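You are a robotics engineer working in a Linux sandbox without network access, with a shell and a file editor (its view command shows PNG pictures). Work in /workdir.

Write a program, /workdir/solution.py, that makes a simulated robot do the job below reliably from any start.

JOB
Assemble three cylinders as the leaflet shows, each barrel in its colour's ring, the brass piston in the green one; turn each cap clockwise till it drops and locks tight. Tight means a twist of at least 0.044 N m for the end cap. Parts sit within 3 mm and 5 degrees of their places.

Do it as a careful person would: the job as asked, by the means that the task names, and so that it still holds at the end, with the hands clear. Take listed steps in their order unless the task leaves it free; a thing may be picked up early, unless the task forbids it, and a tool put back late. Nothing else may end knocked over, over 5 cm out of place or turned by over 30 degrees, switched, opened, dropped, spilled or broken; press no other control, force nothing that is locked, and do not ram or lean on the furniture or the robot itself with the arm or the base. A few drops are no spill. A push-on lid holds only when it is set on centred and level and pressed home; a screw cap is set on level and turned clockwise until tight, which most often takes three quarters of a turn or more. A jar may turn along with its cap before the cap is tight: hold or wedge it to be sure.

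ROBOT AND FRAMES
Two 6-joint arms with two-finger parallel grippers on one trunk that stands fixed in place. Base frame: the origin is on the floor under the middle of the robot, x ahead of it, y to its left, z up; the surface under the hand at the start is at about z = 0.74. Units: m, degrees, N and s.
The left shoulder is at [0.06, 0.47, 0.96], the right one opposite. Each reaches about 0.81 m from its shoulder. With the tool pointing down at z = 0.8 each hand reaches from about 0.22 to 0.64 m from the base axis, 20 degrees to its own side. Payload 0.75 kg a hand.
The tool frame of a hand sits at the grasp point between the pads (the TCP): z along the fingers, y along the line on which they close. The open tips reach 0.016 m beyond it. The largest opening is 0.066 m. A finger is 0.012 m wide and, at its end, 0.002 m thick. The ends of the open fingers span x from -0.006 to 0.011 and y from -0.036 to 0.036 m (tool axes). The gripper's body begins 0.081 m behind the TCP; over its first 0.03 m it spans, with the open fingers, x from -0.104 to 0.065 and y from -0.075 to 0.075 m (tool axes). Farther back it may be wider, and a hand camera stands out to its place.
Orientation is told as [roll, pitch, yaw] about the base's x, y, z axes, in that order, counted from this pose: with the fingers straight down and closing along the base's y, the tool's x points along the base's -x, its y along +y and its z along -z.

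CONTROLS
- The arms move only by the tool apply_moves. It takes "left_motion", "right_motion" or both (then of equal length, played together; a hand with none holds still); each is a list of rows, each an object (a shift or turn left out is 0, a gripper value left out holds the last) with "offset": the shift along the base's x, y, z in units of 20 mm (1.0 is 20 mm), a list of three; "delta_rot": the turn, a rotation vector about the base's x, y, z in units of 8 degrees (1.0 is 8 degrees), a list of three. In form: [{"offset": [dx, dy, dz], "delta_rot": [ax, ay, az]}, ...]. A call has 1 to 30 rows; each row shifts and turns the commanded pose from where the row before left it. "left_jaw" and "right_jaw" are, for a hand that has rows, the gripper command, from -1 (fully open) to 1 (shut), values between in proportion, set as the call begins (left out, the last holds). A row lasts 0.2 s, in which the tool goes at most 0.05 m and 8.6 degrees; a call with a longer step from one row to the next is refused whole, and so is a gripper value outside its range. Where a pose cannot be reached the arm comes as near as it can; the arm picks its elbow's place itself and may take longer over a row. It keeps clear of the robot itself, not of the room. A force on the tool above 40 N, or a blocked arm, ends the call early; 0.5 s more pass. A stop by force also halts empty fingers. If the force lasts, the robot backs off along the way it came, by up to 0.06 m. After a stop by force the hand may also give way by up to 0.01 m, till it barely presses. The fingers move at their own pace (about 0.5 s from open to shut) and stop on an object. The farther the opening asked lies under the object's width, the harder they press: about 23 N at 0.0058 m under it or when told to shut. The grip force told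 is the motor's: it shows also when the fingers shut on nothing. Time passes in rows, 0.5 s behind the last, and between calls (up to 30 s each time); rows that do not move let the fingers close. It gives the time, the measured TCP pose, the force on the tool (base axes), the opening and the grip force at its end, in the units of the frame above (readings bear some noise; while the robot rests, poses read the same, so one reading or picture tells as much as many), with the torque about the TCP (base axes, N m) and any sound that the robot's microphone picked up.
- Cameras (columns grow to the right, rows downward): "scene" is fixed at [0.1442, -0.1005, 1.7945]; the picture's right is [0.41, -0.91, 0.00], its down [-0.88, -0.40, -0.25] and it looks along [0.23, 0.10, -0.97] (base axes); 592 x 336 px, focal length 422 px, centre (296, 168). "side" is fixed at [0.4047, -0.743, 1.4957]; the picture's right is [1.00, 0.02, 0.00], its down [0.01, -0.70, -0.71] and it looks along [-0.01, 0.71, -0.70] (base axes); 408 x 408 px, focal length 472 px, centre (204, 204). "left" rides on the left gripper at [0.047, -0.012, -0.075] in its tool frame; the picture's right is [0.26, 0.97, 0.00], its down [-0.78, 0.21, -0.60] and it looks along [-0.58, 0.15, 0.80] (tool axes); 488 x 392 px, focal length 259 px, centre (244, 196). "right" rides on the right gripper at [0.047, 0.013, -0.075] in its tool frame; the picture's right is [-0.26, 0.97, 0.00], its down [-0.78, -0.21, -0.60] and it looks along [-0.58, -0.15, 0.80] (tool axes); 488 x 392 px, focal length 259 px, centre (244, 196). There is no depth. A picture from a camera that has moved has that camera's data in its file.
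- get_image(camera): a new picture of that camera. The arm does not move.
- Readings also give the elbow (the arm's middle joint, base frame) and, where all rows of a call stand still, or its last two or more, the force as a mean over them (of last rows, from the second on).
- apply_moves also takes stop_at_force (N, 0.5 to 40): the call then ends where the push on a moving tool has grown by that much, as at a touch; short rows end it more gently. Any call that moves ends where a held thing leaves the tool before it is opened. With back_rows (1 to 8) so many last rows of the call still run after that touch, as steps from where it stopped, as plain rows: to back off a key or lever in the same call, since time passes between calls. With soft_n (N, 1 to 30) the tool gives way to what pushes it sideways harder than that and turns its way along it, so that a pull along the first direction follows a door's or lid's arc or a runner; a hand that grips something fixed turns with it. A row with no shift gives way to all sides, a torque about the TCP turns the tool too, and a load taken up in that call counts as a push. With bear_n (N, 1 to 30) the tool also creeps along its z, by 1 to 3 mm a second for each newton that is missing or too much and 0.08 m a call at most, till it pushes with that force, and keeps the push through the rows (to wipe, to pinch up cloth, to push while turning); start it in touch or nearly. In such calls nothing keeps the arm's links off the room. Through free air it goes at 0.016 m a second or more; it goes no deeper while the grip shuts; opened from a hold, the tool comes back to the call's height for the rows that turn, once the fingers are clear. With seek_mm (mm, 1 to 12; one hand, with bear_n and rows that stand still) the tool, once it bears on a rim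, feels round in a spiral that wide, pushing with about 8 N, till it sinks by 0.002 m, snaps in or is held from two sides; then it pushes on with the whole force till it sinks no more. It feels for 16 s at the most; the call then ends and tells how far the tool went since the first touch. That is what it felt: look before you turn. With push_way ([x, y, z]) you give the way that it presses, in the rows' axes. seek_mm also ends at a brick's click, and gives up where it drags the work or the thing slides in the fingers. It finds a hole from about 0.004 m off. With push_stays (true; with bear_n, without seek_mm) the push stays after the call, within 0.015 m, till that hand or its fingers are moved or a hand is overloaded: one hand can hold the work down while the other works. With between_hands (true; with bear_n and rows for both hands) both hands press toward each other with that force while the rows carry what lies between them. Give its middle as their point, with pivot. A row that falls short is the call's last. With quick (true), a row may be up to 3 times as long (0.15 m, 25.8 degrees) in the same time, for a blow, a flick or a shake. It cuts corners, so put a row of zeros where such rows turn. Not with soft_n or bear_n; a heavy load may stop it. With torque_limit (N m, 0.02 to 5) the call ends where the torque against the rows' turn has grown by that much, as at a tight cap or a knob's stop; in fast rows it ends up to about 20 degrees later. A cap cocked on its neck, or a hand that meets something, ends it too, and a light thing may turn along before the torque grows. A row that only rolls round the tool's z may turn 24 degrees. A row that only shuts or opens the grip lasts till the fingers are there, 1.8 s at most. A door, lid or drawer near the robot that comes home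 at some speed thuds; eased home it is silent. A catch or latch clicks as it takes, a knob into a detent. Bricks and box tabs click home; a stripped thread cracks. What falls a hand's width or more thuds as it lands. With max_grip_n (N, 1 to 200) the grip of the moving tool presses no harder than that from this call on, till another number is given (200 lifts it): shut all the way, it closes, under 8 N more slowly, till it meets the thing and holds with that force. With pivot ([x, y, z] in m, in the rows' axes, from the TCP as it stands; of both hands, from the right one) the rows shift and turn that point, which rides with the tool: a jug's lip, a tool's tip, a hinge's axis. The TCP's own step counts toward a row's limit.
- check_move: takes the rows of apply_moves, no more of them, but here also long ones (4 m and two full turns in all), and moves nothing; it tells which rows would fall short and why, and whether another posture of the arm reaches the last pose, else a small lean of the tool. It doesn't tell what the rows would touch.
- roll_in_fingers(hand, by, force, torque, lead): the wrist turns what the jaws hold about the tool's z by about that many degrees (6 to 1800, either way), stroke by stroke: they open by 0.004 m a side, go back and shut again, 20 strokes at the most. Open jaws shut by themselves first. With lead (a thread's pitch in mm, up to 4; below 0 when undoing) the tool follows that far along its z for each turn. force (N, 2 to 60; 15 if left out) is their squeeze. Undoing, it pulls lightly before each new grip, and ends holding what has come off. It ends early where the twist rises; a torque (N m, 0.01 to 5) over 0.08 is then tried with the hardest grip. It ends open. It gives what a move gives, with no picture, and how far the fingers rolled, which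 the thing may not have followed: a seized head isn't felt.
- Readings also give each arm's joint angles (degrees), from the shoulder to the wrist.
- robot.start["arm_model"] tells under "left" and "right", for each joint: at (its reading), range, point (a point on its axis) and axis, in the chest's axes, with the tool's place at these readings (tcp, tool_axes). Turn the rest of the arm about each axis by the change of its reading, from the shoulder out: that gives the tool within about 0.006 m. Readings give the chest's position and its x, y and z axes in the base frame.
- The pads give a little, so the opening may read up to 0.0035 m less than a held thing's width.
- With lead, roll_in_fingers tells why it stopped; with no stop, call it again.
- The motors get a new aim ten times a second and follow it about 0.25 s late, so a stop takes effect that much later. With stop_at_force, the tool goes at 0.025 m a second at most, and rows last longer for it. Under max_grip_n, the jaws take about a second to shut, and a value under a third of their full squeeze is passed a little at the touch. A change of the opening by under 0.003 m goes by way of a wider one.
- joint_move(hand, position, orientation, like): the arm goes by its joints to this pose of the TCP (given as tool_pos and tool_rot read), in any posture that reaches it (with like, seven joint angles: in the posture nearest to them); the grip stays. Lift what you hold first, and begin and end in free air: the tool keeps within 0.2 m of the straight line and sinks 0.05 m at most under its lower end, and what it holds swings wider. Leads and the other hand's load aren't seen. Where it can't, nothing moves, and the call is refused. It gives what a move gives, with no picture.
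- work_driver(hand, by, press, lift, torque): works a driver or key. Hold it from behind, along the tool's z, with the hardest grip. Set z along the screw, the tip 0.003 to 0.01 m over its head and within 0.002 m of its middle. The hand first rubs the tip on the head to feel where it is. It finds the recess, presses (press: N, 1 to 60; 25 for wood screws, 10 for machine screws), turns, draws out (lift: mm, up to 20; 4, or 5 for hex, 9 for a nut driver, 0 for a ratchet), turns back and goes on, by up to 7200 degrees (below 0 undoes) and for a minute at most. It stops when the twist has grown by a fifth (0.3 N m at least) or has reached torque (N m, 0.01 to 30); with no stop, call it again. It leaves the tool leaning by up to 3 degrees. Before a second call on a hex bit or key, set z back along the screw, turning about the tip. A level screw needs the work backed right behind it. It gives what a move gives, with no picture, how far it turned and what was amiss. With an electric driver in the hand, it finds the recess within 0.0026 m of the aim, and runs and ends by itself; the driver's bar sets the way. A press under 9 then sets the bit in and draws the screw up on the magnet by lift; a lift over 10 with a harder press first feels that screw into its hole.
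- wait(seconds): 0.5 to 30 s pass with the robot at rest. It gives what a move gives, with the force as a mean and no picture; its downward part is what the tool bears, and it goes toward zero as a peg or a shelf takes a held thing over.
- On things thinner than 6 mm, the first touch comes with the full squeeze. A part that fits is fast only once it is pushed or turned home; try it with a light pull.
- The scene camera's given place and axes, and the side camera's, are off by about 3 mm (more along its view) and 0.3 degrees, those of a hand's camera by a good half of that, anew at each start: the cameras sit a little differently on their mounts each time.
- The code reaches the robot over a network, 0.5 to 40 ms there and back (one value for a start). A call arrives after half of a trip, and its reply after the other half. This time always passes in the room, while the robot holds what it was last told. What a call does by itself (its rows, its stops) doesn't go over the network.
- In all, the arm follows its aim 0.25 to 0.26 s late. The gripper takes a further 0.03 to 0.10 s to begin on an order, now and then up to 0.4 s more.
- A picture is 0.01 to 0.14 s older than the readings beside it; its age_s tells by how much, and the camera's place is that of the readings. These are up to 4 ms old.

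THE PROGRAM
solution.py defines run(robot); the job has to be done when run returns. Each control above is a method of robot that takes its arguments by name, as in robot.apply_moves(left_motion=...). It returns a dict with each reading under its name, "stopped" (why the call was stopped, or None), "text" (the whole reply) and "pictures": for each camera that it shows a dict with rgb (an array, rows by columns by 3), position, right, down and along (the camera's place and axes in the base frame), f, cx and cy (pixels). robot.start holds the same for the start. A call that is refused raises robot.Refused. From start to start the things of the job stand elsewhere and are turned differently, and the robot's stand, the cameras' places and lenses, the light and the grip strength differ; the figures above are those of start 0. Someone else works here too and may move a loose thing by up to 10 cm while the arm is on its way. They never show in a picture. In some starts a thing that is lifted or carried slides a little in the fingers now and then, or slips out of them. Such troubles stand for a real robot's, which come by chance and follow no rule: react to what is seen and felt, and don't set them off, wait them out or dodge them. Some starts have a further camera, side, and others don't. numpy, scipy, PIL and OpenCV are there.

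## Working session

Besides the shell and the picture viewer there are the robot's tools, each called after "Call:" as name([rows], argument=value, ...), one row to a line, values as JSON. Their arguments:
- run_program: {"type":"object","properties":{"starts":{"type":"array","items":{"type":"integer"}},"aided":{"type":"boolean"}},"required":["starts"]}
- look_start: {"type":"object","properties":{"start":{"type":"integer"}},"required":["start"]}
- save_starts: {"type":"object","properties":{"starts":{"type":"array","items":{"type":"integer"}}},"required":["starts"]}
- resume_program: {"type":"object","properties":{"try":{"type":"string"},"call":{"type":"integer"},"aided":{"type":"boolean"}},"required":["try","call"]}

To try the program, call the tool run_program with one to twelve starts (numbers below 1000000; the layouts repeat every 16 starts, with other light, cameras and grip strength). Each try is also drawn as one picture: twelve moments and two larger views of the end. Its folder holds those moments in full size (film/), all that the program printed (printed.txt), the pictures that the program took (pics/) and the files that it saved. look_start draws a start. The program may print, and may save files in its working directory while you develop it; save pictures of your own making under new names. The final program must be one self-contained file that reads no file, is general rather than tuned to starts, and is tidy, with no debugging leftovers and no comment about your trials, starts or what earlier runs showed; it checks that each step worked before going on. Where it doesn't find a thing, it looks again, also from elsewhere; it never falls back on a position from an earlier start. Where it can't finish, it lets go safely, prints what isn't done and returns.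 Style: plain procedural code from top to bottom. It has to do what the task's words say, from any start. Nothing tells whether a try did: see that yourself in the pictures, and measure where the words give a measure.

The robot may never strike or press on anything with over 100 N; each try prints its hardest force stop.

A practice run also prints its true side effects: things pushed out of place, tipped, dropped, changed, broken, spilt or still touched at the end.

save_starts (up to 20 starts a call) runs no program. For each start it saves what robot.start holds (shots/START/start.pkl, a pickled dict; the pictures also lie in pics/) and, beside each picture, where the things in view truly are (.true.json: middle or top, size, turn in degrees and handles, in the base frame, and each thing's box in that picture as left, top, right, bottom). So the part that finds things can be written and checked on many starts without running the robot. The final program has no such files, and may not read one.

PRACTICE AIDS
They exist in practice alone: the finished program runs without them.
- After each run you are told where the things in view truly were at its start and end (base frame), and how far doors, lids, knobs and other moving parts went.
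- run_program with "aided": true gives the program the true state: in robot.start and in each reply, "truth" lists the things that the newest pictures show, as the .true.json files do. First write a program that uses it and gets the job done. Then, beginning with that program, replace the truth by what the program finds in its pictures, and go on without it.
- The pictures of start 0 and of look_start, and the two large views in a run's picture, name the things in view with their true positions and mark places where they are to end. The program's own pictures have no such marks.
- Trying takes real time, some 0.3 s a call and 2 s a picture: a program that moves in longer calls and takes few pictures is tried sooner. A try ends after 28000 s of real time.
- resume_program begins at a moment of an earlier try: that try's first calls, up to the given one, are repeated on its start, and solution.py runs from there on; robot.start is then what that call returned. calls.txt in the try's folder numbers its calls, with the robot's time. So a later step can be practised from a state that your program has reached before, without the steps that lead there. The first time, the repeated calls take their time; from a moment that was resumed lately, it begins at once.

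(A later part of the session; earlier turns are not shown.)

```bash
cd /workdir; cat lib/g_handle.py lib/h_finish.py lib/i_run.py
```

```text
# ---------------------------------------------------------------- picking up and setting down

# For each sort of part, in millimetres: the fingertips' height on it, its width there, and the grip in newtons.
GRIPS = {"barrel": (14, 39.2, 200), "piston": (13.5, 7, 200), "spring": (9.5, 14.7, 8), "cap": (3.5, 39.2, 200)}
# In millimetres above the jig's plate: the mouth that a part enters, and the seat on which it ends.
MOUTHS = {"barrel": 7.8, "piston": 23.4, "spring": 23.4, "cap": 25}
SEATS = {"barrel": 0, "piston": 2.5, "spring": 7, "cap": 21}
# The tilt of the hand at which each sort is handled best.
BEST_TILTS = {"barrel": -20 * DEG, "piston": -20 * DEG, "spring": -25 * DEG, "cap": 5 * DEG}
TIPS = np.array([(10, 0, 16.4), (-1.2, 0, 16.6)]) * MM
RELAY_COST = 4.0
SLIDES = np.array([0, 3, 6, 9]) * MM
# For fitting a part in the fingers: the spread, the swings in degrees that are tried, the margin by which
# a slide or a swing must match better, and the least match that is trusted.
IN_HAND = {"barrel": ((1.5, 0.6, 1, 1, 4, 1), [0], 0.06, 0.35),
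           "piston": ((1.5, 0.12, 0.05, 0.05, 4, 0.05), [0], 0.12, 0.35),
           "spring": ((1.5, 0.5, 0.05, 4, 8, 0.05), [0, -15, 15], 0.05, 0.64),
           "cap": ((1.5, 0.6, 1, 1, 4, 1), [0], 0.06, 0.35)}


def sort_of(kind):
    return kind.split()[-1]


def open_width(kind):
    return (GRIPS[sort_of(kind)][1] + 13) * MM


def grip_pose(kind, pose, yaw, tilt):
    """The hand's pose for gripping a part that has this pose."""
    hand = hand_pose(np.zeros(3), yaw, tilt)
    height = GRIPS[sort_of(kind)][0] * MM - carry(hand, TIPS)[:, 2].min()
    return frame(carry(pose, (0, 0, height))) @ hand


def grip_costs(world, kind, pose):
    """How awkward it is to hold a part at this pose, for each arm, tilt and yaw."""
    boxes = obstacles(world, but=pose[:3, 3])
    return np.array([[[strain(arm, grip_pose(kind, pose, yaw, tilt), open_width(kind), boxes)
                       + 3 * (tilt - BEST_TILTS[sort_of(kind)]) ** 2
                       for yaw in YAWS] for tilt in TILTS] for arm in world["arms"]])


def cheapest(world, costs):
    arm, tilt, yaw = np.unravel_index(costs.argmin(), costs.shape)
    return world["arms"][arm], TILTS[tilt], YAWS[yaw]


def plan_grip(world, part, seat):
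    """For each arm, tilt and yaw: the cost of bringing the part to its seat, and whether one grip will do."""
    take, give = grip_costs(world, part["kind"], part["pose"]), grip_costs(world, part["kind"], seat)
    relayed = give.min() + RELAY_COST * (1 + 2 * world["relays"])
    if part.get("lugs known"):
        turn = round((bearing(part["pose"][:, 0]) - bearing(seat[:, 0])) / YAWS[1])
        give = np.min([np.roll(give, turn + k * len(YAWS) // 3, 2) for k in range(3)], 0)
    else:
        give = np.broadcast_to(give.min(2, keepdims=True), give.shape)
    return take + np.minimum(give, relayed), give < relayed


def lose(world, part):
    forget(world, part)
    world["lost at"] = part["pose"][:3, 3]
    world["misses"].append((part["kind"], part["pose"][:2, 3]))
    raise RuntimeError(f"the {part['kind']} is not where it was")


def read_lugs(world, cap):
    view = look_at(world, world["arms"], carry(cap["pose"], (0, 0, 16 * MM)), 0.03, tilts=np.array([30, 35, 40]) * DEG,
                   best_tilt=40 * DEG)
    if not view or not examine(view, cap, 15 * MM):
        lose(world, cap)
    cap.update({"pose": turned_to_lug(view, cap["pose"]), "lugs known": True})
    dbg("  lug error", phase_error(cap["pose"], "cap", 60))  #D
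    note("lugs", view=slim(view), fits=[("cap", cap["pose"])])  #D


def approach(world, part, seat):
    """Brings a hand over the part; gives the arm, the grip's yaw and tilt, and whether that grip reaches the seat."""
    chosen = None
    for _ in range(3):
        costs, direct = plan_grip(world, part, seat)
        if chosen is not None and costs[chosen] < costs.min() + 1.5:
            break
        if costs.min() >= HOPELESS:
            lose(world, part)
        chosen = np.unravel_index(costs.argmin(), costs.shape)
        arm, tilt, yaw = cheapest(world, costs)
        dbg(" plan", part["kind"], part["pose"][:3, 3] / MM, arm["hand"], "tilt", tilt / DEG, "yaw", yaw / DEG, "cost", costs.min(), direct[chosen])  #D
        travel(world, arm, raised(grip_pose(part["kind"], part["pose"], yaw, tilt), 0.04 * np.cos(tilt)), FULL_OPENING)
        view = look(world, arm)
        there = examine(view, part, 15 * MM) and (tilt > 33 * DEG or looks_right(view, part["kind"], part["pose"]))
        if not there:
            forget(world, part)
        note_parts(world, view)
        if not there:
            lose(world, part)
    return arm, yaw, tilt, direct[chosen]


def pick_up(world, arm, part, yaw, tilt):
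    """Grips the part that the hand hovers over, and lifts it."""
    kind = part["kind"]
    tips, width, force = GRIPS[sort_of(kind)]
    above = SIZES[kind][1] + (6 - tips) * MM
    glide(arm, raised(grip_pose(kind, part["pose"], yaw, tilt), above), **jaw_order(arm, open_width(kind)))
    if not examine(hand_view(arm), part, 4 * MM):
        lose(world, part)
    goal = grip_pose(kind, part["pose"], yaw, tilt)
    settle(arm, raised(goal, above), across=1.5 * MM, upward=3 * MM)
    glide(arm, goal, pace=3 * MM)
    settle(arm, goal, upward=(0.7 if kind == "cap" else 1.3) * MM, tries=10)
    dbg("  at grip", step_between(goal, true_pose(arm)) / np.repeat([MM, DEG], 3))  #D
    set_jaws(arm, 0, force, rows=8)
    dbg("  closed", arm["opening"] / MM)  #D
    if abs(arm["opening"] / MM - width) > 2.5:
        raise RuntimeError(f"the fingers have missed the {kind}")
    forget(world, part)
    pose = invert(true_pose(arm)) @ part["pose"]
    squared = nudged(pose, np.r_[0, -pose[1, 3], 0, np.cross(pose[:3, 2], pose[:3, 2] * (1, 0, 1))])
    arm["held"] = dict(part, pose=squared, gripped=squared)
    glide(arm, raised(goal, 0.03))
    check_hold(hand_view(arm))


def is_holding(arm):
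    return arm["held"] is not None and abs(arm["opening"] / MM - GRIPS[sort_of(arm["held"]["kind"])][1]) < 3


def check_hold(view):
    """Refits the pose of the part in the fingers, but for its spin. It may have slid, and a spring may have swung."""
    arm, kind, gripped = view["arm"], view["held"]["kind"], view["held"]["gripped"]
    if not is_holding(arm):
        raise RuntimeError(f"the {kind} has slipped")
    spread, swings, margin, least = IN_HAND[sort_of(kind)]
    guesses = [frame(PINCH, rot_y(swing * DEG)) @ frame(-PINCH) @ gripped @ frame((0, 0, -slide))
               for slide in SLIDES for swing in swings]
    fits = [locate(dict(view, camera=arm["mount"]), kind, guess, (5 * MM, 0), spread) for guess in guesses]
    pose, score = max(fits, key=lambda fit: fit[1] + margin * (fit is fits[0]))
    dbg("  slides", np.array([fit[1] for fit in fits]))  #D
    if score > least:
        view["held"]["pose"] = nudged(gripped, np.r_[(pose - gripped)[:3, 3], np.cross(gripped[:3, 2], pose[:3, 2])])
    dbg("  held", score, step_between(gripped, view["held"]["pose"]) / np.repeat([MM, DEG], 3), "lean", lean(view["tool"] @ pose) / DEG, tru(view["tool"] @ pose, kind))  #D
    note("held", view=slim(view), fits=[(kind, view["tool"] @ pose)])  #D


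def holding_pose(arm, target, height=0.0):
    """The pose of the hand that has the held part at this height over the target."""
    return raised(target @ invert(arm["held"]["pose"]), height)


def easiest(world, arm, targets, turns=YAWS):
    """Of these poses for the held part, each spun by any of the turns, the least awkward one."""
    boxes = obstacles(world, but=targets[0][:3, 3])
    return min((target @ frame(axes=rot_z(turn)) for target in targets for turn in turns), key=lambda target: (
        strain(arm, holding_pose(arm, target), arm["opening"], boxes) + detour(arm, holding_pose(arm, target))))


def let_go(arm):
    """Stops bearing down, opens the fingers a little, and rises clear. Fingers that meet a wall are eased off it."""
    drive(arm, [arm["q"]], rest=0)
    wide = min(arm["opening"] + 8 * MM, FULL_OPENING)
    set_jaws(arm, wide, rows=6)
    if arm["opening"] < wide - 3 * MM:
        dbg("NOTE wall")  #D
        set_jaws(arm, arm["opening"] - 1.3 * MM, rows=8)
    arm["held"] = None
    glide(arm, raised(true_pose(arm), 0.035), pace=5 * MM)


def free_spot(world, arms):
    """A place on the bare mat that these arms reach with ease."""
    room = cv2.distanceTransform(np.uint8(world["mat"] > 0), cv2.DIST_L2, 3)[::6, ::6].ravel() * CELL
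    places, boxes = FIELD[::6, ::6].reshape(-1, 3), obstacles(world)
    room = np.minimum(room + 0.03, [gap(place[None], boxes[boxes[:, 6] > TABLE]) for place in places])
    stretch = np.max([abs(length(places[:, :2] - SHOULDER[arm["hand"]][:2]) - 0.45) for arm in arms], 0)
    return places[np.argmin(stretch + 3 * np.maximum(0.07 - room, 0) + 0.3 * length(places - world["jig"][:3, 3]))]


def set_down(world, arm, arms):
    """Stands the held part on the mat, where these arms reach it."""
    target = easiest(world, arm, [frame(free_spot(world, arms))])
    dbg(" set down", target[:3, 3] / MM)  #D
    travel(world, arm, holding_pose(arm, target, 0.02))
    check_hold(look(world, arm))
    glide(arm, holding_pose(arm, target, 8 * MM), pace=4 * MM)
    lower(arm, np.r_[foot(arm)[:2], TABLE], 6 * MM)
    spin = bearing(true_pose(arm) @ arm["held"]["pose"][:, 0])
    world["loose"].append(dict(arm["held"], pose=frame((*foot(arm)[:2], TABLE), rot_z(spin)), score=1.0, range=0.3))
    let_go(arm)


# ---------------------------------------------------------------- fitting parts

# How a part is led in: its cant in degrees, and how deep it must go in millimetres.
ENTRIES = {"barrel": (0, 4.5), "piston": (12, 7), "spring": (4, 4.3), "cap": (0, 2.8)}
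SINK = 1.3 * MM


def foot(arm):
    """Where the middle of the held part's underside is."""
    return carry(true_pose(arm), arm["held"]["pose"][:3, 3])


def lower(arm, place, depth, sway=np.zeros(3), patience=0):
    """Lowers the held part's foot to a place and on by a depth, with a light push.

    While the part stands on something, it is rubbed to and fro and urged aside by sway, for patience steps.
    """
    first, sunk, rubs, aside, unloaded = true_pose(arm), 0.5 * MM, 0, np.zeros(3), [1.0]
    trail = []  #D
    for _ in range(30 + patience):
        start, before = foot(arm), aside
        spare = np.median(unloaded) + (5 if start[2] > place[2] + 2.5 * MM else 1.8) - arm["push"]
        if sunk >= 0.5 * MM:
            unloaded.append(arm["push"])
        elif spare < 0:
            rubs += 1
            aside = rubs * sway + (0.6 + 0.1 * rubs) * MM * rot_z(2.6 * rubs)[:, 0]
        if start[2] <= place[2] - depth or rubs > patience or length((place - start)[:2]) > 6 * MM:
            break
        miss = 0.35 * (place + before - start) + aside - before
        miss = np.r_[miss[:2], -np.clip(sunk, 0, SINK), 0, 0, step_between(true_pose(arm), first)[5]]
        turns = joint_step(arm, miss, arm["held"]["pose"][:3, 3], np.array([0, 1, 0, 1, 1, 1]))
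        turns[1] = -SINK * np.clip((spare + 1) / 2.5, 0.01, 1) / jacobian(arm["q"])[2, 1]
        trim(arm, turns)
        sunk = start[2] - foot(arm)[2]
        trail.append(np.r_[(foot(arm) - place) @ outward(arm, place) / MM, rubs])  #D
    note("lower", trail=np.array(trail), kind=arm["held"]["kind"], place=place)  #D
    dbg("  lower", len(trail), (foot(arm) - place + (0, 0, depth)) / MM, rubs, tru(frame(foot(arm)), arm["held"]["kind"]))  #D


def fitted_part(world, ring, sort):
    return next((part for part in world["fitted"] if part["ring"] == ring and sort_of(part["kind"]) == sort), None)


def axis_seen(world, view, ring):
    """The pose of a ring, or of the barrel in it, as a close view shows it; and how sure the match is."""
    blockers = blockers_in(world, view)
    jig, score = locate(view, "jig", world["jig"] if view["jig"] is None else view["jig"], 3 * MM,
                        (2, 2, 1, 0.3, 0.3, 0.3), blockers)
    barrel = fitted_part(world, ring, "barrel")
    if barrel is None or not barrel["done"]:
        return ring_pose(jig, ring), score
    others = [blocker for blocker in blockers if blocker[1] is not barrel["pose"]]
    pose, share = locate(view, barrel["kind"], ring_pose(jig, ring), 1.5 * MM, (1, 1, 0.3, 0.1, 0.1, 0.01), others)
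    return (pose, max(score, share)) if share > 0.3 else (ring_pose(jig, ring), score)


def sight_mouth(world, arm, ring, mouth, height):
    """Holds the part over the mouth and looks at both; gives the mouth's pose as it is seen."""
    glide(arm, holding_pose(arm, mouth, height), pace=4 * MM)
    view = look(world, arm)
    check_hold(view)
    axis, score = axis_seen(world, view, ring)
    place = carry(axis, (0, 0, MOUTHS[sort_of(arm["held"]["kind"])] * MM))
    dbg("  axis", score, (place - mouth[:3, 3]) / MM)  #D
    note("axis", view=slim(view), fits=[(ring + " barrel", axis)])  #D
    return frame(place, mouth[:3, :3]) if score > 0.5 else mouth


def insert(world, arm, ring, seat):
    """Brings the held part into its ring or barrel, and lets it go there.

    A canted part lands with its low edge inside the mouth, and that edge leads it in. A cap is only set on.
    """
    sort = sort_of(arm["held"]["kind"])
    cant, depth = ENTRIES[sort]
    turn = np.r_[0, 0, 0, cant * DEG * outward(arm, seat[:3, 3])[:, 1]]
    mouth = easiest(world, arm, [nudged(seat, turn), nudged(seat, -turn)], YAWS[::12 if sort == "cap" else 1])
    travel(world, arm, holding_pose(arm, mouth, 0.022))
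    mouth = sight_mouth(world, arm, ring, mouth, 0.02)
    for attempt in range(4):
        mouth = sight_mouth(world, arm, ring, mouth, 9 * MM)
        sway = 2.5 * MM * mouth[:3, 2] * (1, 1, 0)
        target = frame(0.2 * MM * attempt * rot_z(2.4 * attempt)[:, 0] - 2 * sway) @ mouth
        settle(arm, holding_pose(arm, target, 8 * MM), upward=3 * MM, point=arm["held"]["pose"][:3, 3])
        lower(arm, target[:3, 3], depth * MM, sway, patience=12 * (sort != "cap"))
        miss = (foot(arm) - target[:3, 3]) / MM
        if miss[2] < -0.6 * depth or (sort == "cap" and np.all(abs(miss) < (1.5, 1.5, 3))):
            if sort == "spring":
                centring = np.r_[(mouth[:3, 3] - foot(arm))[:2], max(-depth - miss[2], 0) * MM]
                settle(arm, frame(centring) @ true_pose(arm), tries=4)
            return let_go(arm)
    glide(arm, holding_pose(arm, mouth, 0.02), pace=4 * MM)
    raise RuntimeError(f"the {sort} does not go in")


def mouth_pose(world, kind, ring):
    barrel = fitted_part(world, ring, "barrel")
    return raised(barrel["pose"] if barrel else ring_pose(world["jig"], ring), MOUTHS[sort_of(kind)] * MM)


def choose_part(world, kind, ring):
    """The loose part of this kind that is surest and easiest to bring to the ring."""
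    if not loose_parts(world, kind):
        search(world, kind)
    return min(loose_parts(world, kind), key=lambda part: (
        plan_grip(world, part, mouth_pose(world, kind, ring))[0].min() + 60 * max(0.65 - part["score"], 0)))


def fit_part(world, part, ring):
    """Moves a part: into its place if one grip will do, or else to where the next grip can."""
    kind, seat = part["kind"], mouth_pose(world, part["kind"], ring)
    if kind == "cap" and not part.get("lugs known"):
        read_lugs(world, part)
    arm, yaw, tilt, direct = approach(world, part, seat)
    pick_up(world, arm, part, yaw, tilt)
    forget(world, fitted_part(world, ring, sort_of(kind)))
    if direct:
        try:
            insert(world, arm, ring, seat)
        finally:
            if not is_holding(arm):
                pose = raised(ring_pose(world["jig"], ring), SEATS[sort_of(kind)] * MM)
                world["fitted"].append({"kind": kind, "ring": ring, "pose": pose, "done": False, "nudges": 0})
    else:
        nearest = min(world["arms"], key=lambda other: length(seat[:3, 3] - SHOULDER[other["hand"]]))
        set_down(world, arm, [arm, nearest])
        world["relays"] += 1


# ---------------------------------------------------------------- checking the fit, and locking the caps

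# A part is home when its rim is less than this far above its place; a cap is tight at this twist, in N m.
FLUSH, TIGHT = 1.9 * MM, 0.06
# The fingertips' height over the jig's plate for a nudge, in millimetres.
NUDGE_HEIGHTS = {"barrel": 18, "piston": 30, "spring": 28, "cap": 26.5}
PRESS = 20.0
PRESS_OPENING = 25 * MM
STROKE = np.arange(0, 91, 10) * DEG


def press_pose(top, yaw, tilt):
    """The pose in which both fingertips stand on a cap, on either side of its middle."""
    hand = hand_pose(np.zeros(3), yaw, tilt)
    tips = carry(hand, TIPS)
    return frame(top - tips[tips[:, 2] < tips[:, 2].min() + 0.5 * MM].mean(0)) @ hand


def plan_stroke(world, top):
    """The arm, tilt and first yaw that suit best for turning a cap clockwise."""
    boxes = obstacles(world, but=top)
    costs = np.array([[[strain(arm, press_pose(top, yaw, tilt), PRESS_OPENING, boxes) + 3 * abs(tilt)
                        for yaw in YAWS] for tilt in TILTS] for arm in world["arms"]])
    costs = np.max([np.roll(costs, k, 2) for k in range(len(STROKE))], 0)
    dbg(" stroke", cheapest(world, costs)[0]["hand"], np.degrees(cheapest(world, costs)[1:]), costs.min())  #D
    return cheapest(world, costs)


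def stroke(arm, poses, push):
    """Turns the hand through these poses; gives the twist about the vertical on the way to each."""
    twists = []
    for pose in poses[1:]:
        drive(arm, np.linspace(arm["aim"], joints_for(arm, pose), 4)[1:], rest=0, push=push)
        twists.append(arm["reply"][arm["hand"] + "_torque"][2])
    return np.array(twists)


def turn_cap(world, cap):
    """Turns a cap clockwise under the fingertips, whose push also holds its barrel; gives the last stroke's twist."""
    top = carry(cap["pose"], (0, 0, SIZES["cap"][1]))
    arm, tilt, yaw = plan_stroke(world, top)
    above = [raised(press_pose(top, yaw - turn, tilt), 0.02) for turn in STROKE]
    travel(world, arm, above[0], PRESS_OPENING)
    idle = stroke(arm, above, 0)
    for _ in range(2):
        drive(arm, [joints_for(arm, pose) for pose in above[::-1]])
        view = look(world, arm)
        pose = locate(view, "cap", cap["pose"], 3 * MM, (2, 2, 2, 0.5, 0.5, 0.01))[0]
        note("lock", view=slim(view), fits=[("cap", pose)])  #D
        poses = [press_pose(carry(pose, (0, 0, SIZES["cap"][1])), yaw - turn, tilt) for turn in STROKE]
        glide(arm, raised(poses[0], 5 * MM), pace=5 * MM)
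        settle(arm, raised(poses[0], 5 * MM))
        glide(arm, poses[0], pace=2 * MM)
        drive(arm, [arm["aim"]] * 5, push=np.linspace(2, PRESS, 5))
        twist = stroke(arm, poses, PRESS) - idle
        dbg("  twist", twist, step_between(poses[-1], true_pose(arm))[:3] / MM, arm["push"], tru(pose, "cap"), tru(pose, cap["ring"] + " barrel"))  #D
        drive(arm, [arm["aim"]] * 4, rest=0, push=np.linspace(PRESS, 0, 4))
        glide(arm, raised(poses[-1], 0.02), pace=4 * MM)
    return min(np.median(twist), np.median(twist[-4:]))


def outer_fit(view, part, axis):
    """How a barrel or a cap sits, and the level way in which it would have to slide."""
    kind, seat = part["kind"], raised(axis, SEATS[sort_of(part["kind"])] * MM)
    pose, score = max((locate(view, kind, raised(seat, height * MM), reach * MM, (2, 2, 2, 5, 5, 0.01))
                       for height, reach in ((0, 5), (4, 5), (4, 18))), key=lambda fit: fit[1])
    shift, turn = step_between(seat, pose).reshape(2, 3)
    dbg("  " + sort_of(kind), score, np.r_[shift / MM, turn / DEG], tru(pose, kind), tru(pose, part["ring"] + " barrel"))  #D
    note("outer", view=slim(view), fits=[(kind, pose)])  #D
    if score < 0.45 or not looks_right(view, kind, pose):
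        return "missing", None
    if shift[2] + 0.7 * SIZES[kind][0] * length(turn) < FLUSH and length(shift) < 4 * MM:
        return "home", None
    return "caught" if length(turn) > 2 * DEG else "perched", np.cross(turn, (0, 0, 0.02)) - shift * (1, 1, 0)


def inner_fit(world, view, part, axis):
    """The same for a piston or a spring: it must show inside the bore, and must not cover the bore's rim.

    A spring shows as a ring that is darker than the bore was with the piston alone.
    """
    def around(image, radius):
        return sample(image, project(view, carry(axis, circle(radius, 23, count=60)[:, :3])))

    bore = SHAPES[part["ring"] + " barrel"]["tubes"][1, 2] / MM
    rim = around(view["image"], bore + 1)
    bare = np.median(rim, 0)
    covered = (length(rim - bare) > 0.3 * length(bare)) & (around(view["clear"], bore + 1) > 0.99)
    colours = np.array([around(view["image"], radius) for radius in np.arange(4.5, bore, 0.5)])
    part["shade"] = np.percentile((3 * colours[..., :2].max(2) - 2 * colours[..., 2]).min(0), 15) / (bare.max() + 1)
    if part["kind"] == "spring":
        there = part["shade"] < 0.65 * fitted_part(world, part["ring"], "piston")["shade"]
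    else:
        there = around(colour_map(view, part["kind"].split()[0]), 2.6).mean() > 0.3
    dbg("  inner", part["kind"], there, part["shade"], covered.mean(), tru(axis, part["kind"]))  #D
    note("inner", view=slim(view), fits=[(part["ring"] + " barrel", axis)])  #D
    if covered.mean() > 0.06:
        return "caught", -axis[:3, :3] @ circle(3, 0, count=60)[covered, :3].mean(0)
    return "home" if there else "missing", None


def inspect(world, part):
    """Looks how a fitted part sits; also notes how its barrel is turned."""
    sort = sort_of(part["kind"])
    place = carry(ring_pose(world["jig"], part["ring"]), (0, 0, 23 * MM))
    view = look_at(world, world["arms"], place, 0.03, best_tilt=0 if sort == "cap" else -27 * DEG)
    if view is None:
        raise RuntimeError(f"the {part['ring']} ring is out of sight")
    axis = axis_seen(world, view, part["ring"])[0]
    state, way = outer_fit(view, part, axis) if sort in ("barrel", "cap") else inner_fit(world, view, part, axis)
    if sort != "cap":
        fitted_part(world, part["ring"], "barrel")["pose"][:3, :3] = rot_z(bearing(turned_to_gap(view, axis)[:, 0]))
        dbg("  gap error", phase_error(fitted_part(world, part["ring"], "barrel")["pose"], part["ring"] + " barrel", 110))  #D
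    return state, way


def nudge(world, part, way):
    """Slides a part that has not dropped the given way, by closing the fingers gently round its barrel's axis."""
    place = ring_pose(world["jig"], part["ring"])[:3, 3]
    shift = min(0.7 * MM, 5 * MM - length(way)) * rot_z(bearing(way))[:, 0]
    shift[2] = (NUDGE_HEIGHTS[sort_of(part["kind"])] - GRIPS["cap"][0]) * MM
    costs = grip_costs(world, "cap", frame(place + shift * (0, 0, 1))) + 20 * np.cos(YAWS - bearing(way)) ** 2
    arm, tilt, yaw = cheapest(world, costs)
    travel(world, arm, raised(grip_pose("cap", frame(place + shift), yaw, tilt), 0.02), 58 * MM)
    place = axis_seen(world, look(world, arm), part["ring"])[0][:3, 3]
    goal = grip_pose("cap", frame(place + shift), yaw, tilt)
    glide(arm, goal, pace=3 * MM)
    if settle(arm, goal, across=0.6 * MM, upward=0.8 * MM) or settle(arm, goal, across=1.2 * MM, upward=1.2 * MM):
        set_jaws(arm, 0, 3, rows=8)
    dbg("NOTE n%d" % (arm["opening"] / MM))  #D
    let_go(arm)


def finish_part(world, part):
    """Looks at a fitted part, and helps it on if it has not dropped; a cap that has is turned until it is tight."""
    state, way = inspect(world, part)
    is_cap, twist = part["kind"] == "cap", part.pop("twist", 0.0)
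    if state == "missing":
        lose(world, part)
    elif is_cap and state != "home" and part["nudges"] >= (3 if state == "caught" else 1):
        # Its lugs rest on the barrel's ledges, so it is set on anew, a little farther clockwise.
        pose = mouth_pose(world, "cap", part["ring"]) @ frame((0, 0, -MM), rot_z(37 * DEG))
        dbg("NOTE again")  #D
        fit_part(world, {"kind": "cap", "pose": pose, "lugs known": True}, part["ring"])
    elif state != "home":
        part["nudges"] += 1
        nudge(world, part, way)
    elif is_cap and twist < TIGHT:
        part["twist"] = turn_cap(world, part)
    else:
        part["done"] = True
        if is_cap: dbg(" LOCKED", part["ring"], tru(part["pose"], "cap"), tru(part["pose"], part["ring"] + " barrel"))  #D


# ---------------------------------------------------------------- the job

STEPS = ([(ring + " barrel", ring) for ring in RINGS]
         + [("brass piston" if ring == "green" else "red piston", ring) for ring in RINGS]
         + [(kind, ring) for kind in ("spring", "cap") for ring in RINGS])
ATTEMPTS, MISHAPS = 30, 10


def is_done(world, kind, ring):
    part = fitted_part(world, ring, sort_of(kind))
    return part is not None and part["done"]


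def steps_left(world):
    return [step for step in STEPS if not is_done(world, *step)]


def free_hands(world):
    """Sets down what a hand still holds, and lifts both hands clear of the work."""
    for arm in world["arms"]:
        if is_holding(arm):
            set_down(world, arm, [arm])
        elif not arm["parked"]:
            if arm["held"] is not None:
                world["lost at"] = foot(arm)
            let_go(arm)


def do_step(world, kind, ring):
    world["relays"], mishaps, trouble = 0, 0, None
    for _ in range(ATTEMPTS):
        try:
            if trouble:
                free_hands(world)
            trouble, part = None, fitted_part(world, ring, sort_of(kind))
            if part is None:
                dbg("STEP", kind, ring)  #D
                fit_part(world, choose_part(world, kind, ring), ring)
            else:
                finish_part(world, part)
        except (RuntimeError, world["robot"].Refused) as error:
            dbg("TROUBLE", error)  #D
            trouble, mishaps = error, mishaps + 1
            if mishaps == MISHAPS:
                raise
        if is_done(world, kind, ring):
            return
    raise RuntimeError(f"the {kind} for the {ring} ring does not go home")


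def withdraw(world):
    """Leaves both hands empty and clear of the work."""
    for _ in range(3):
        try:
            free_hands(world)
            for arm in world["arms"]:
                park(world, arm)
            return
        except (RuntimeError, world["robot"].Refused) as trouble:
            print("Hindered in withdrawing:", trouble)


def run(robot):
    world = {"robot": robot, "arms": [new_arm(robot, hand) for hand in SIDES], "jig": None, "leaflet": None,
             "mat": np.zeros(FIELD.shape[:2]), "stand": [], "loose": [], "fitted": [], "misses": [],
             "vain searches": 0}
    try:
        survey(world)
        world["lost at"] = world["jig"][:3, 3]
        for kind, ring in STEPS:
            do_step(world, kind, ring)
    except (RuntimeError, robot.Refused) as trouble:
        print("Stopped:", trouble)
    withdraw(world)
    for kind, ring in steps_left(world):
        print(f"Not done: the {kind} for the {ring} ring")
```

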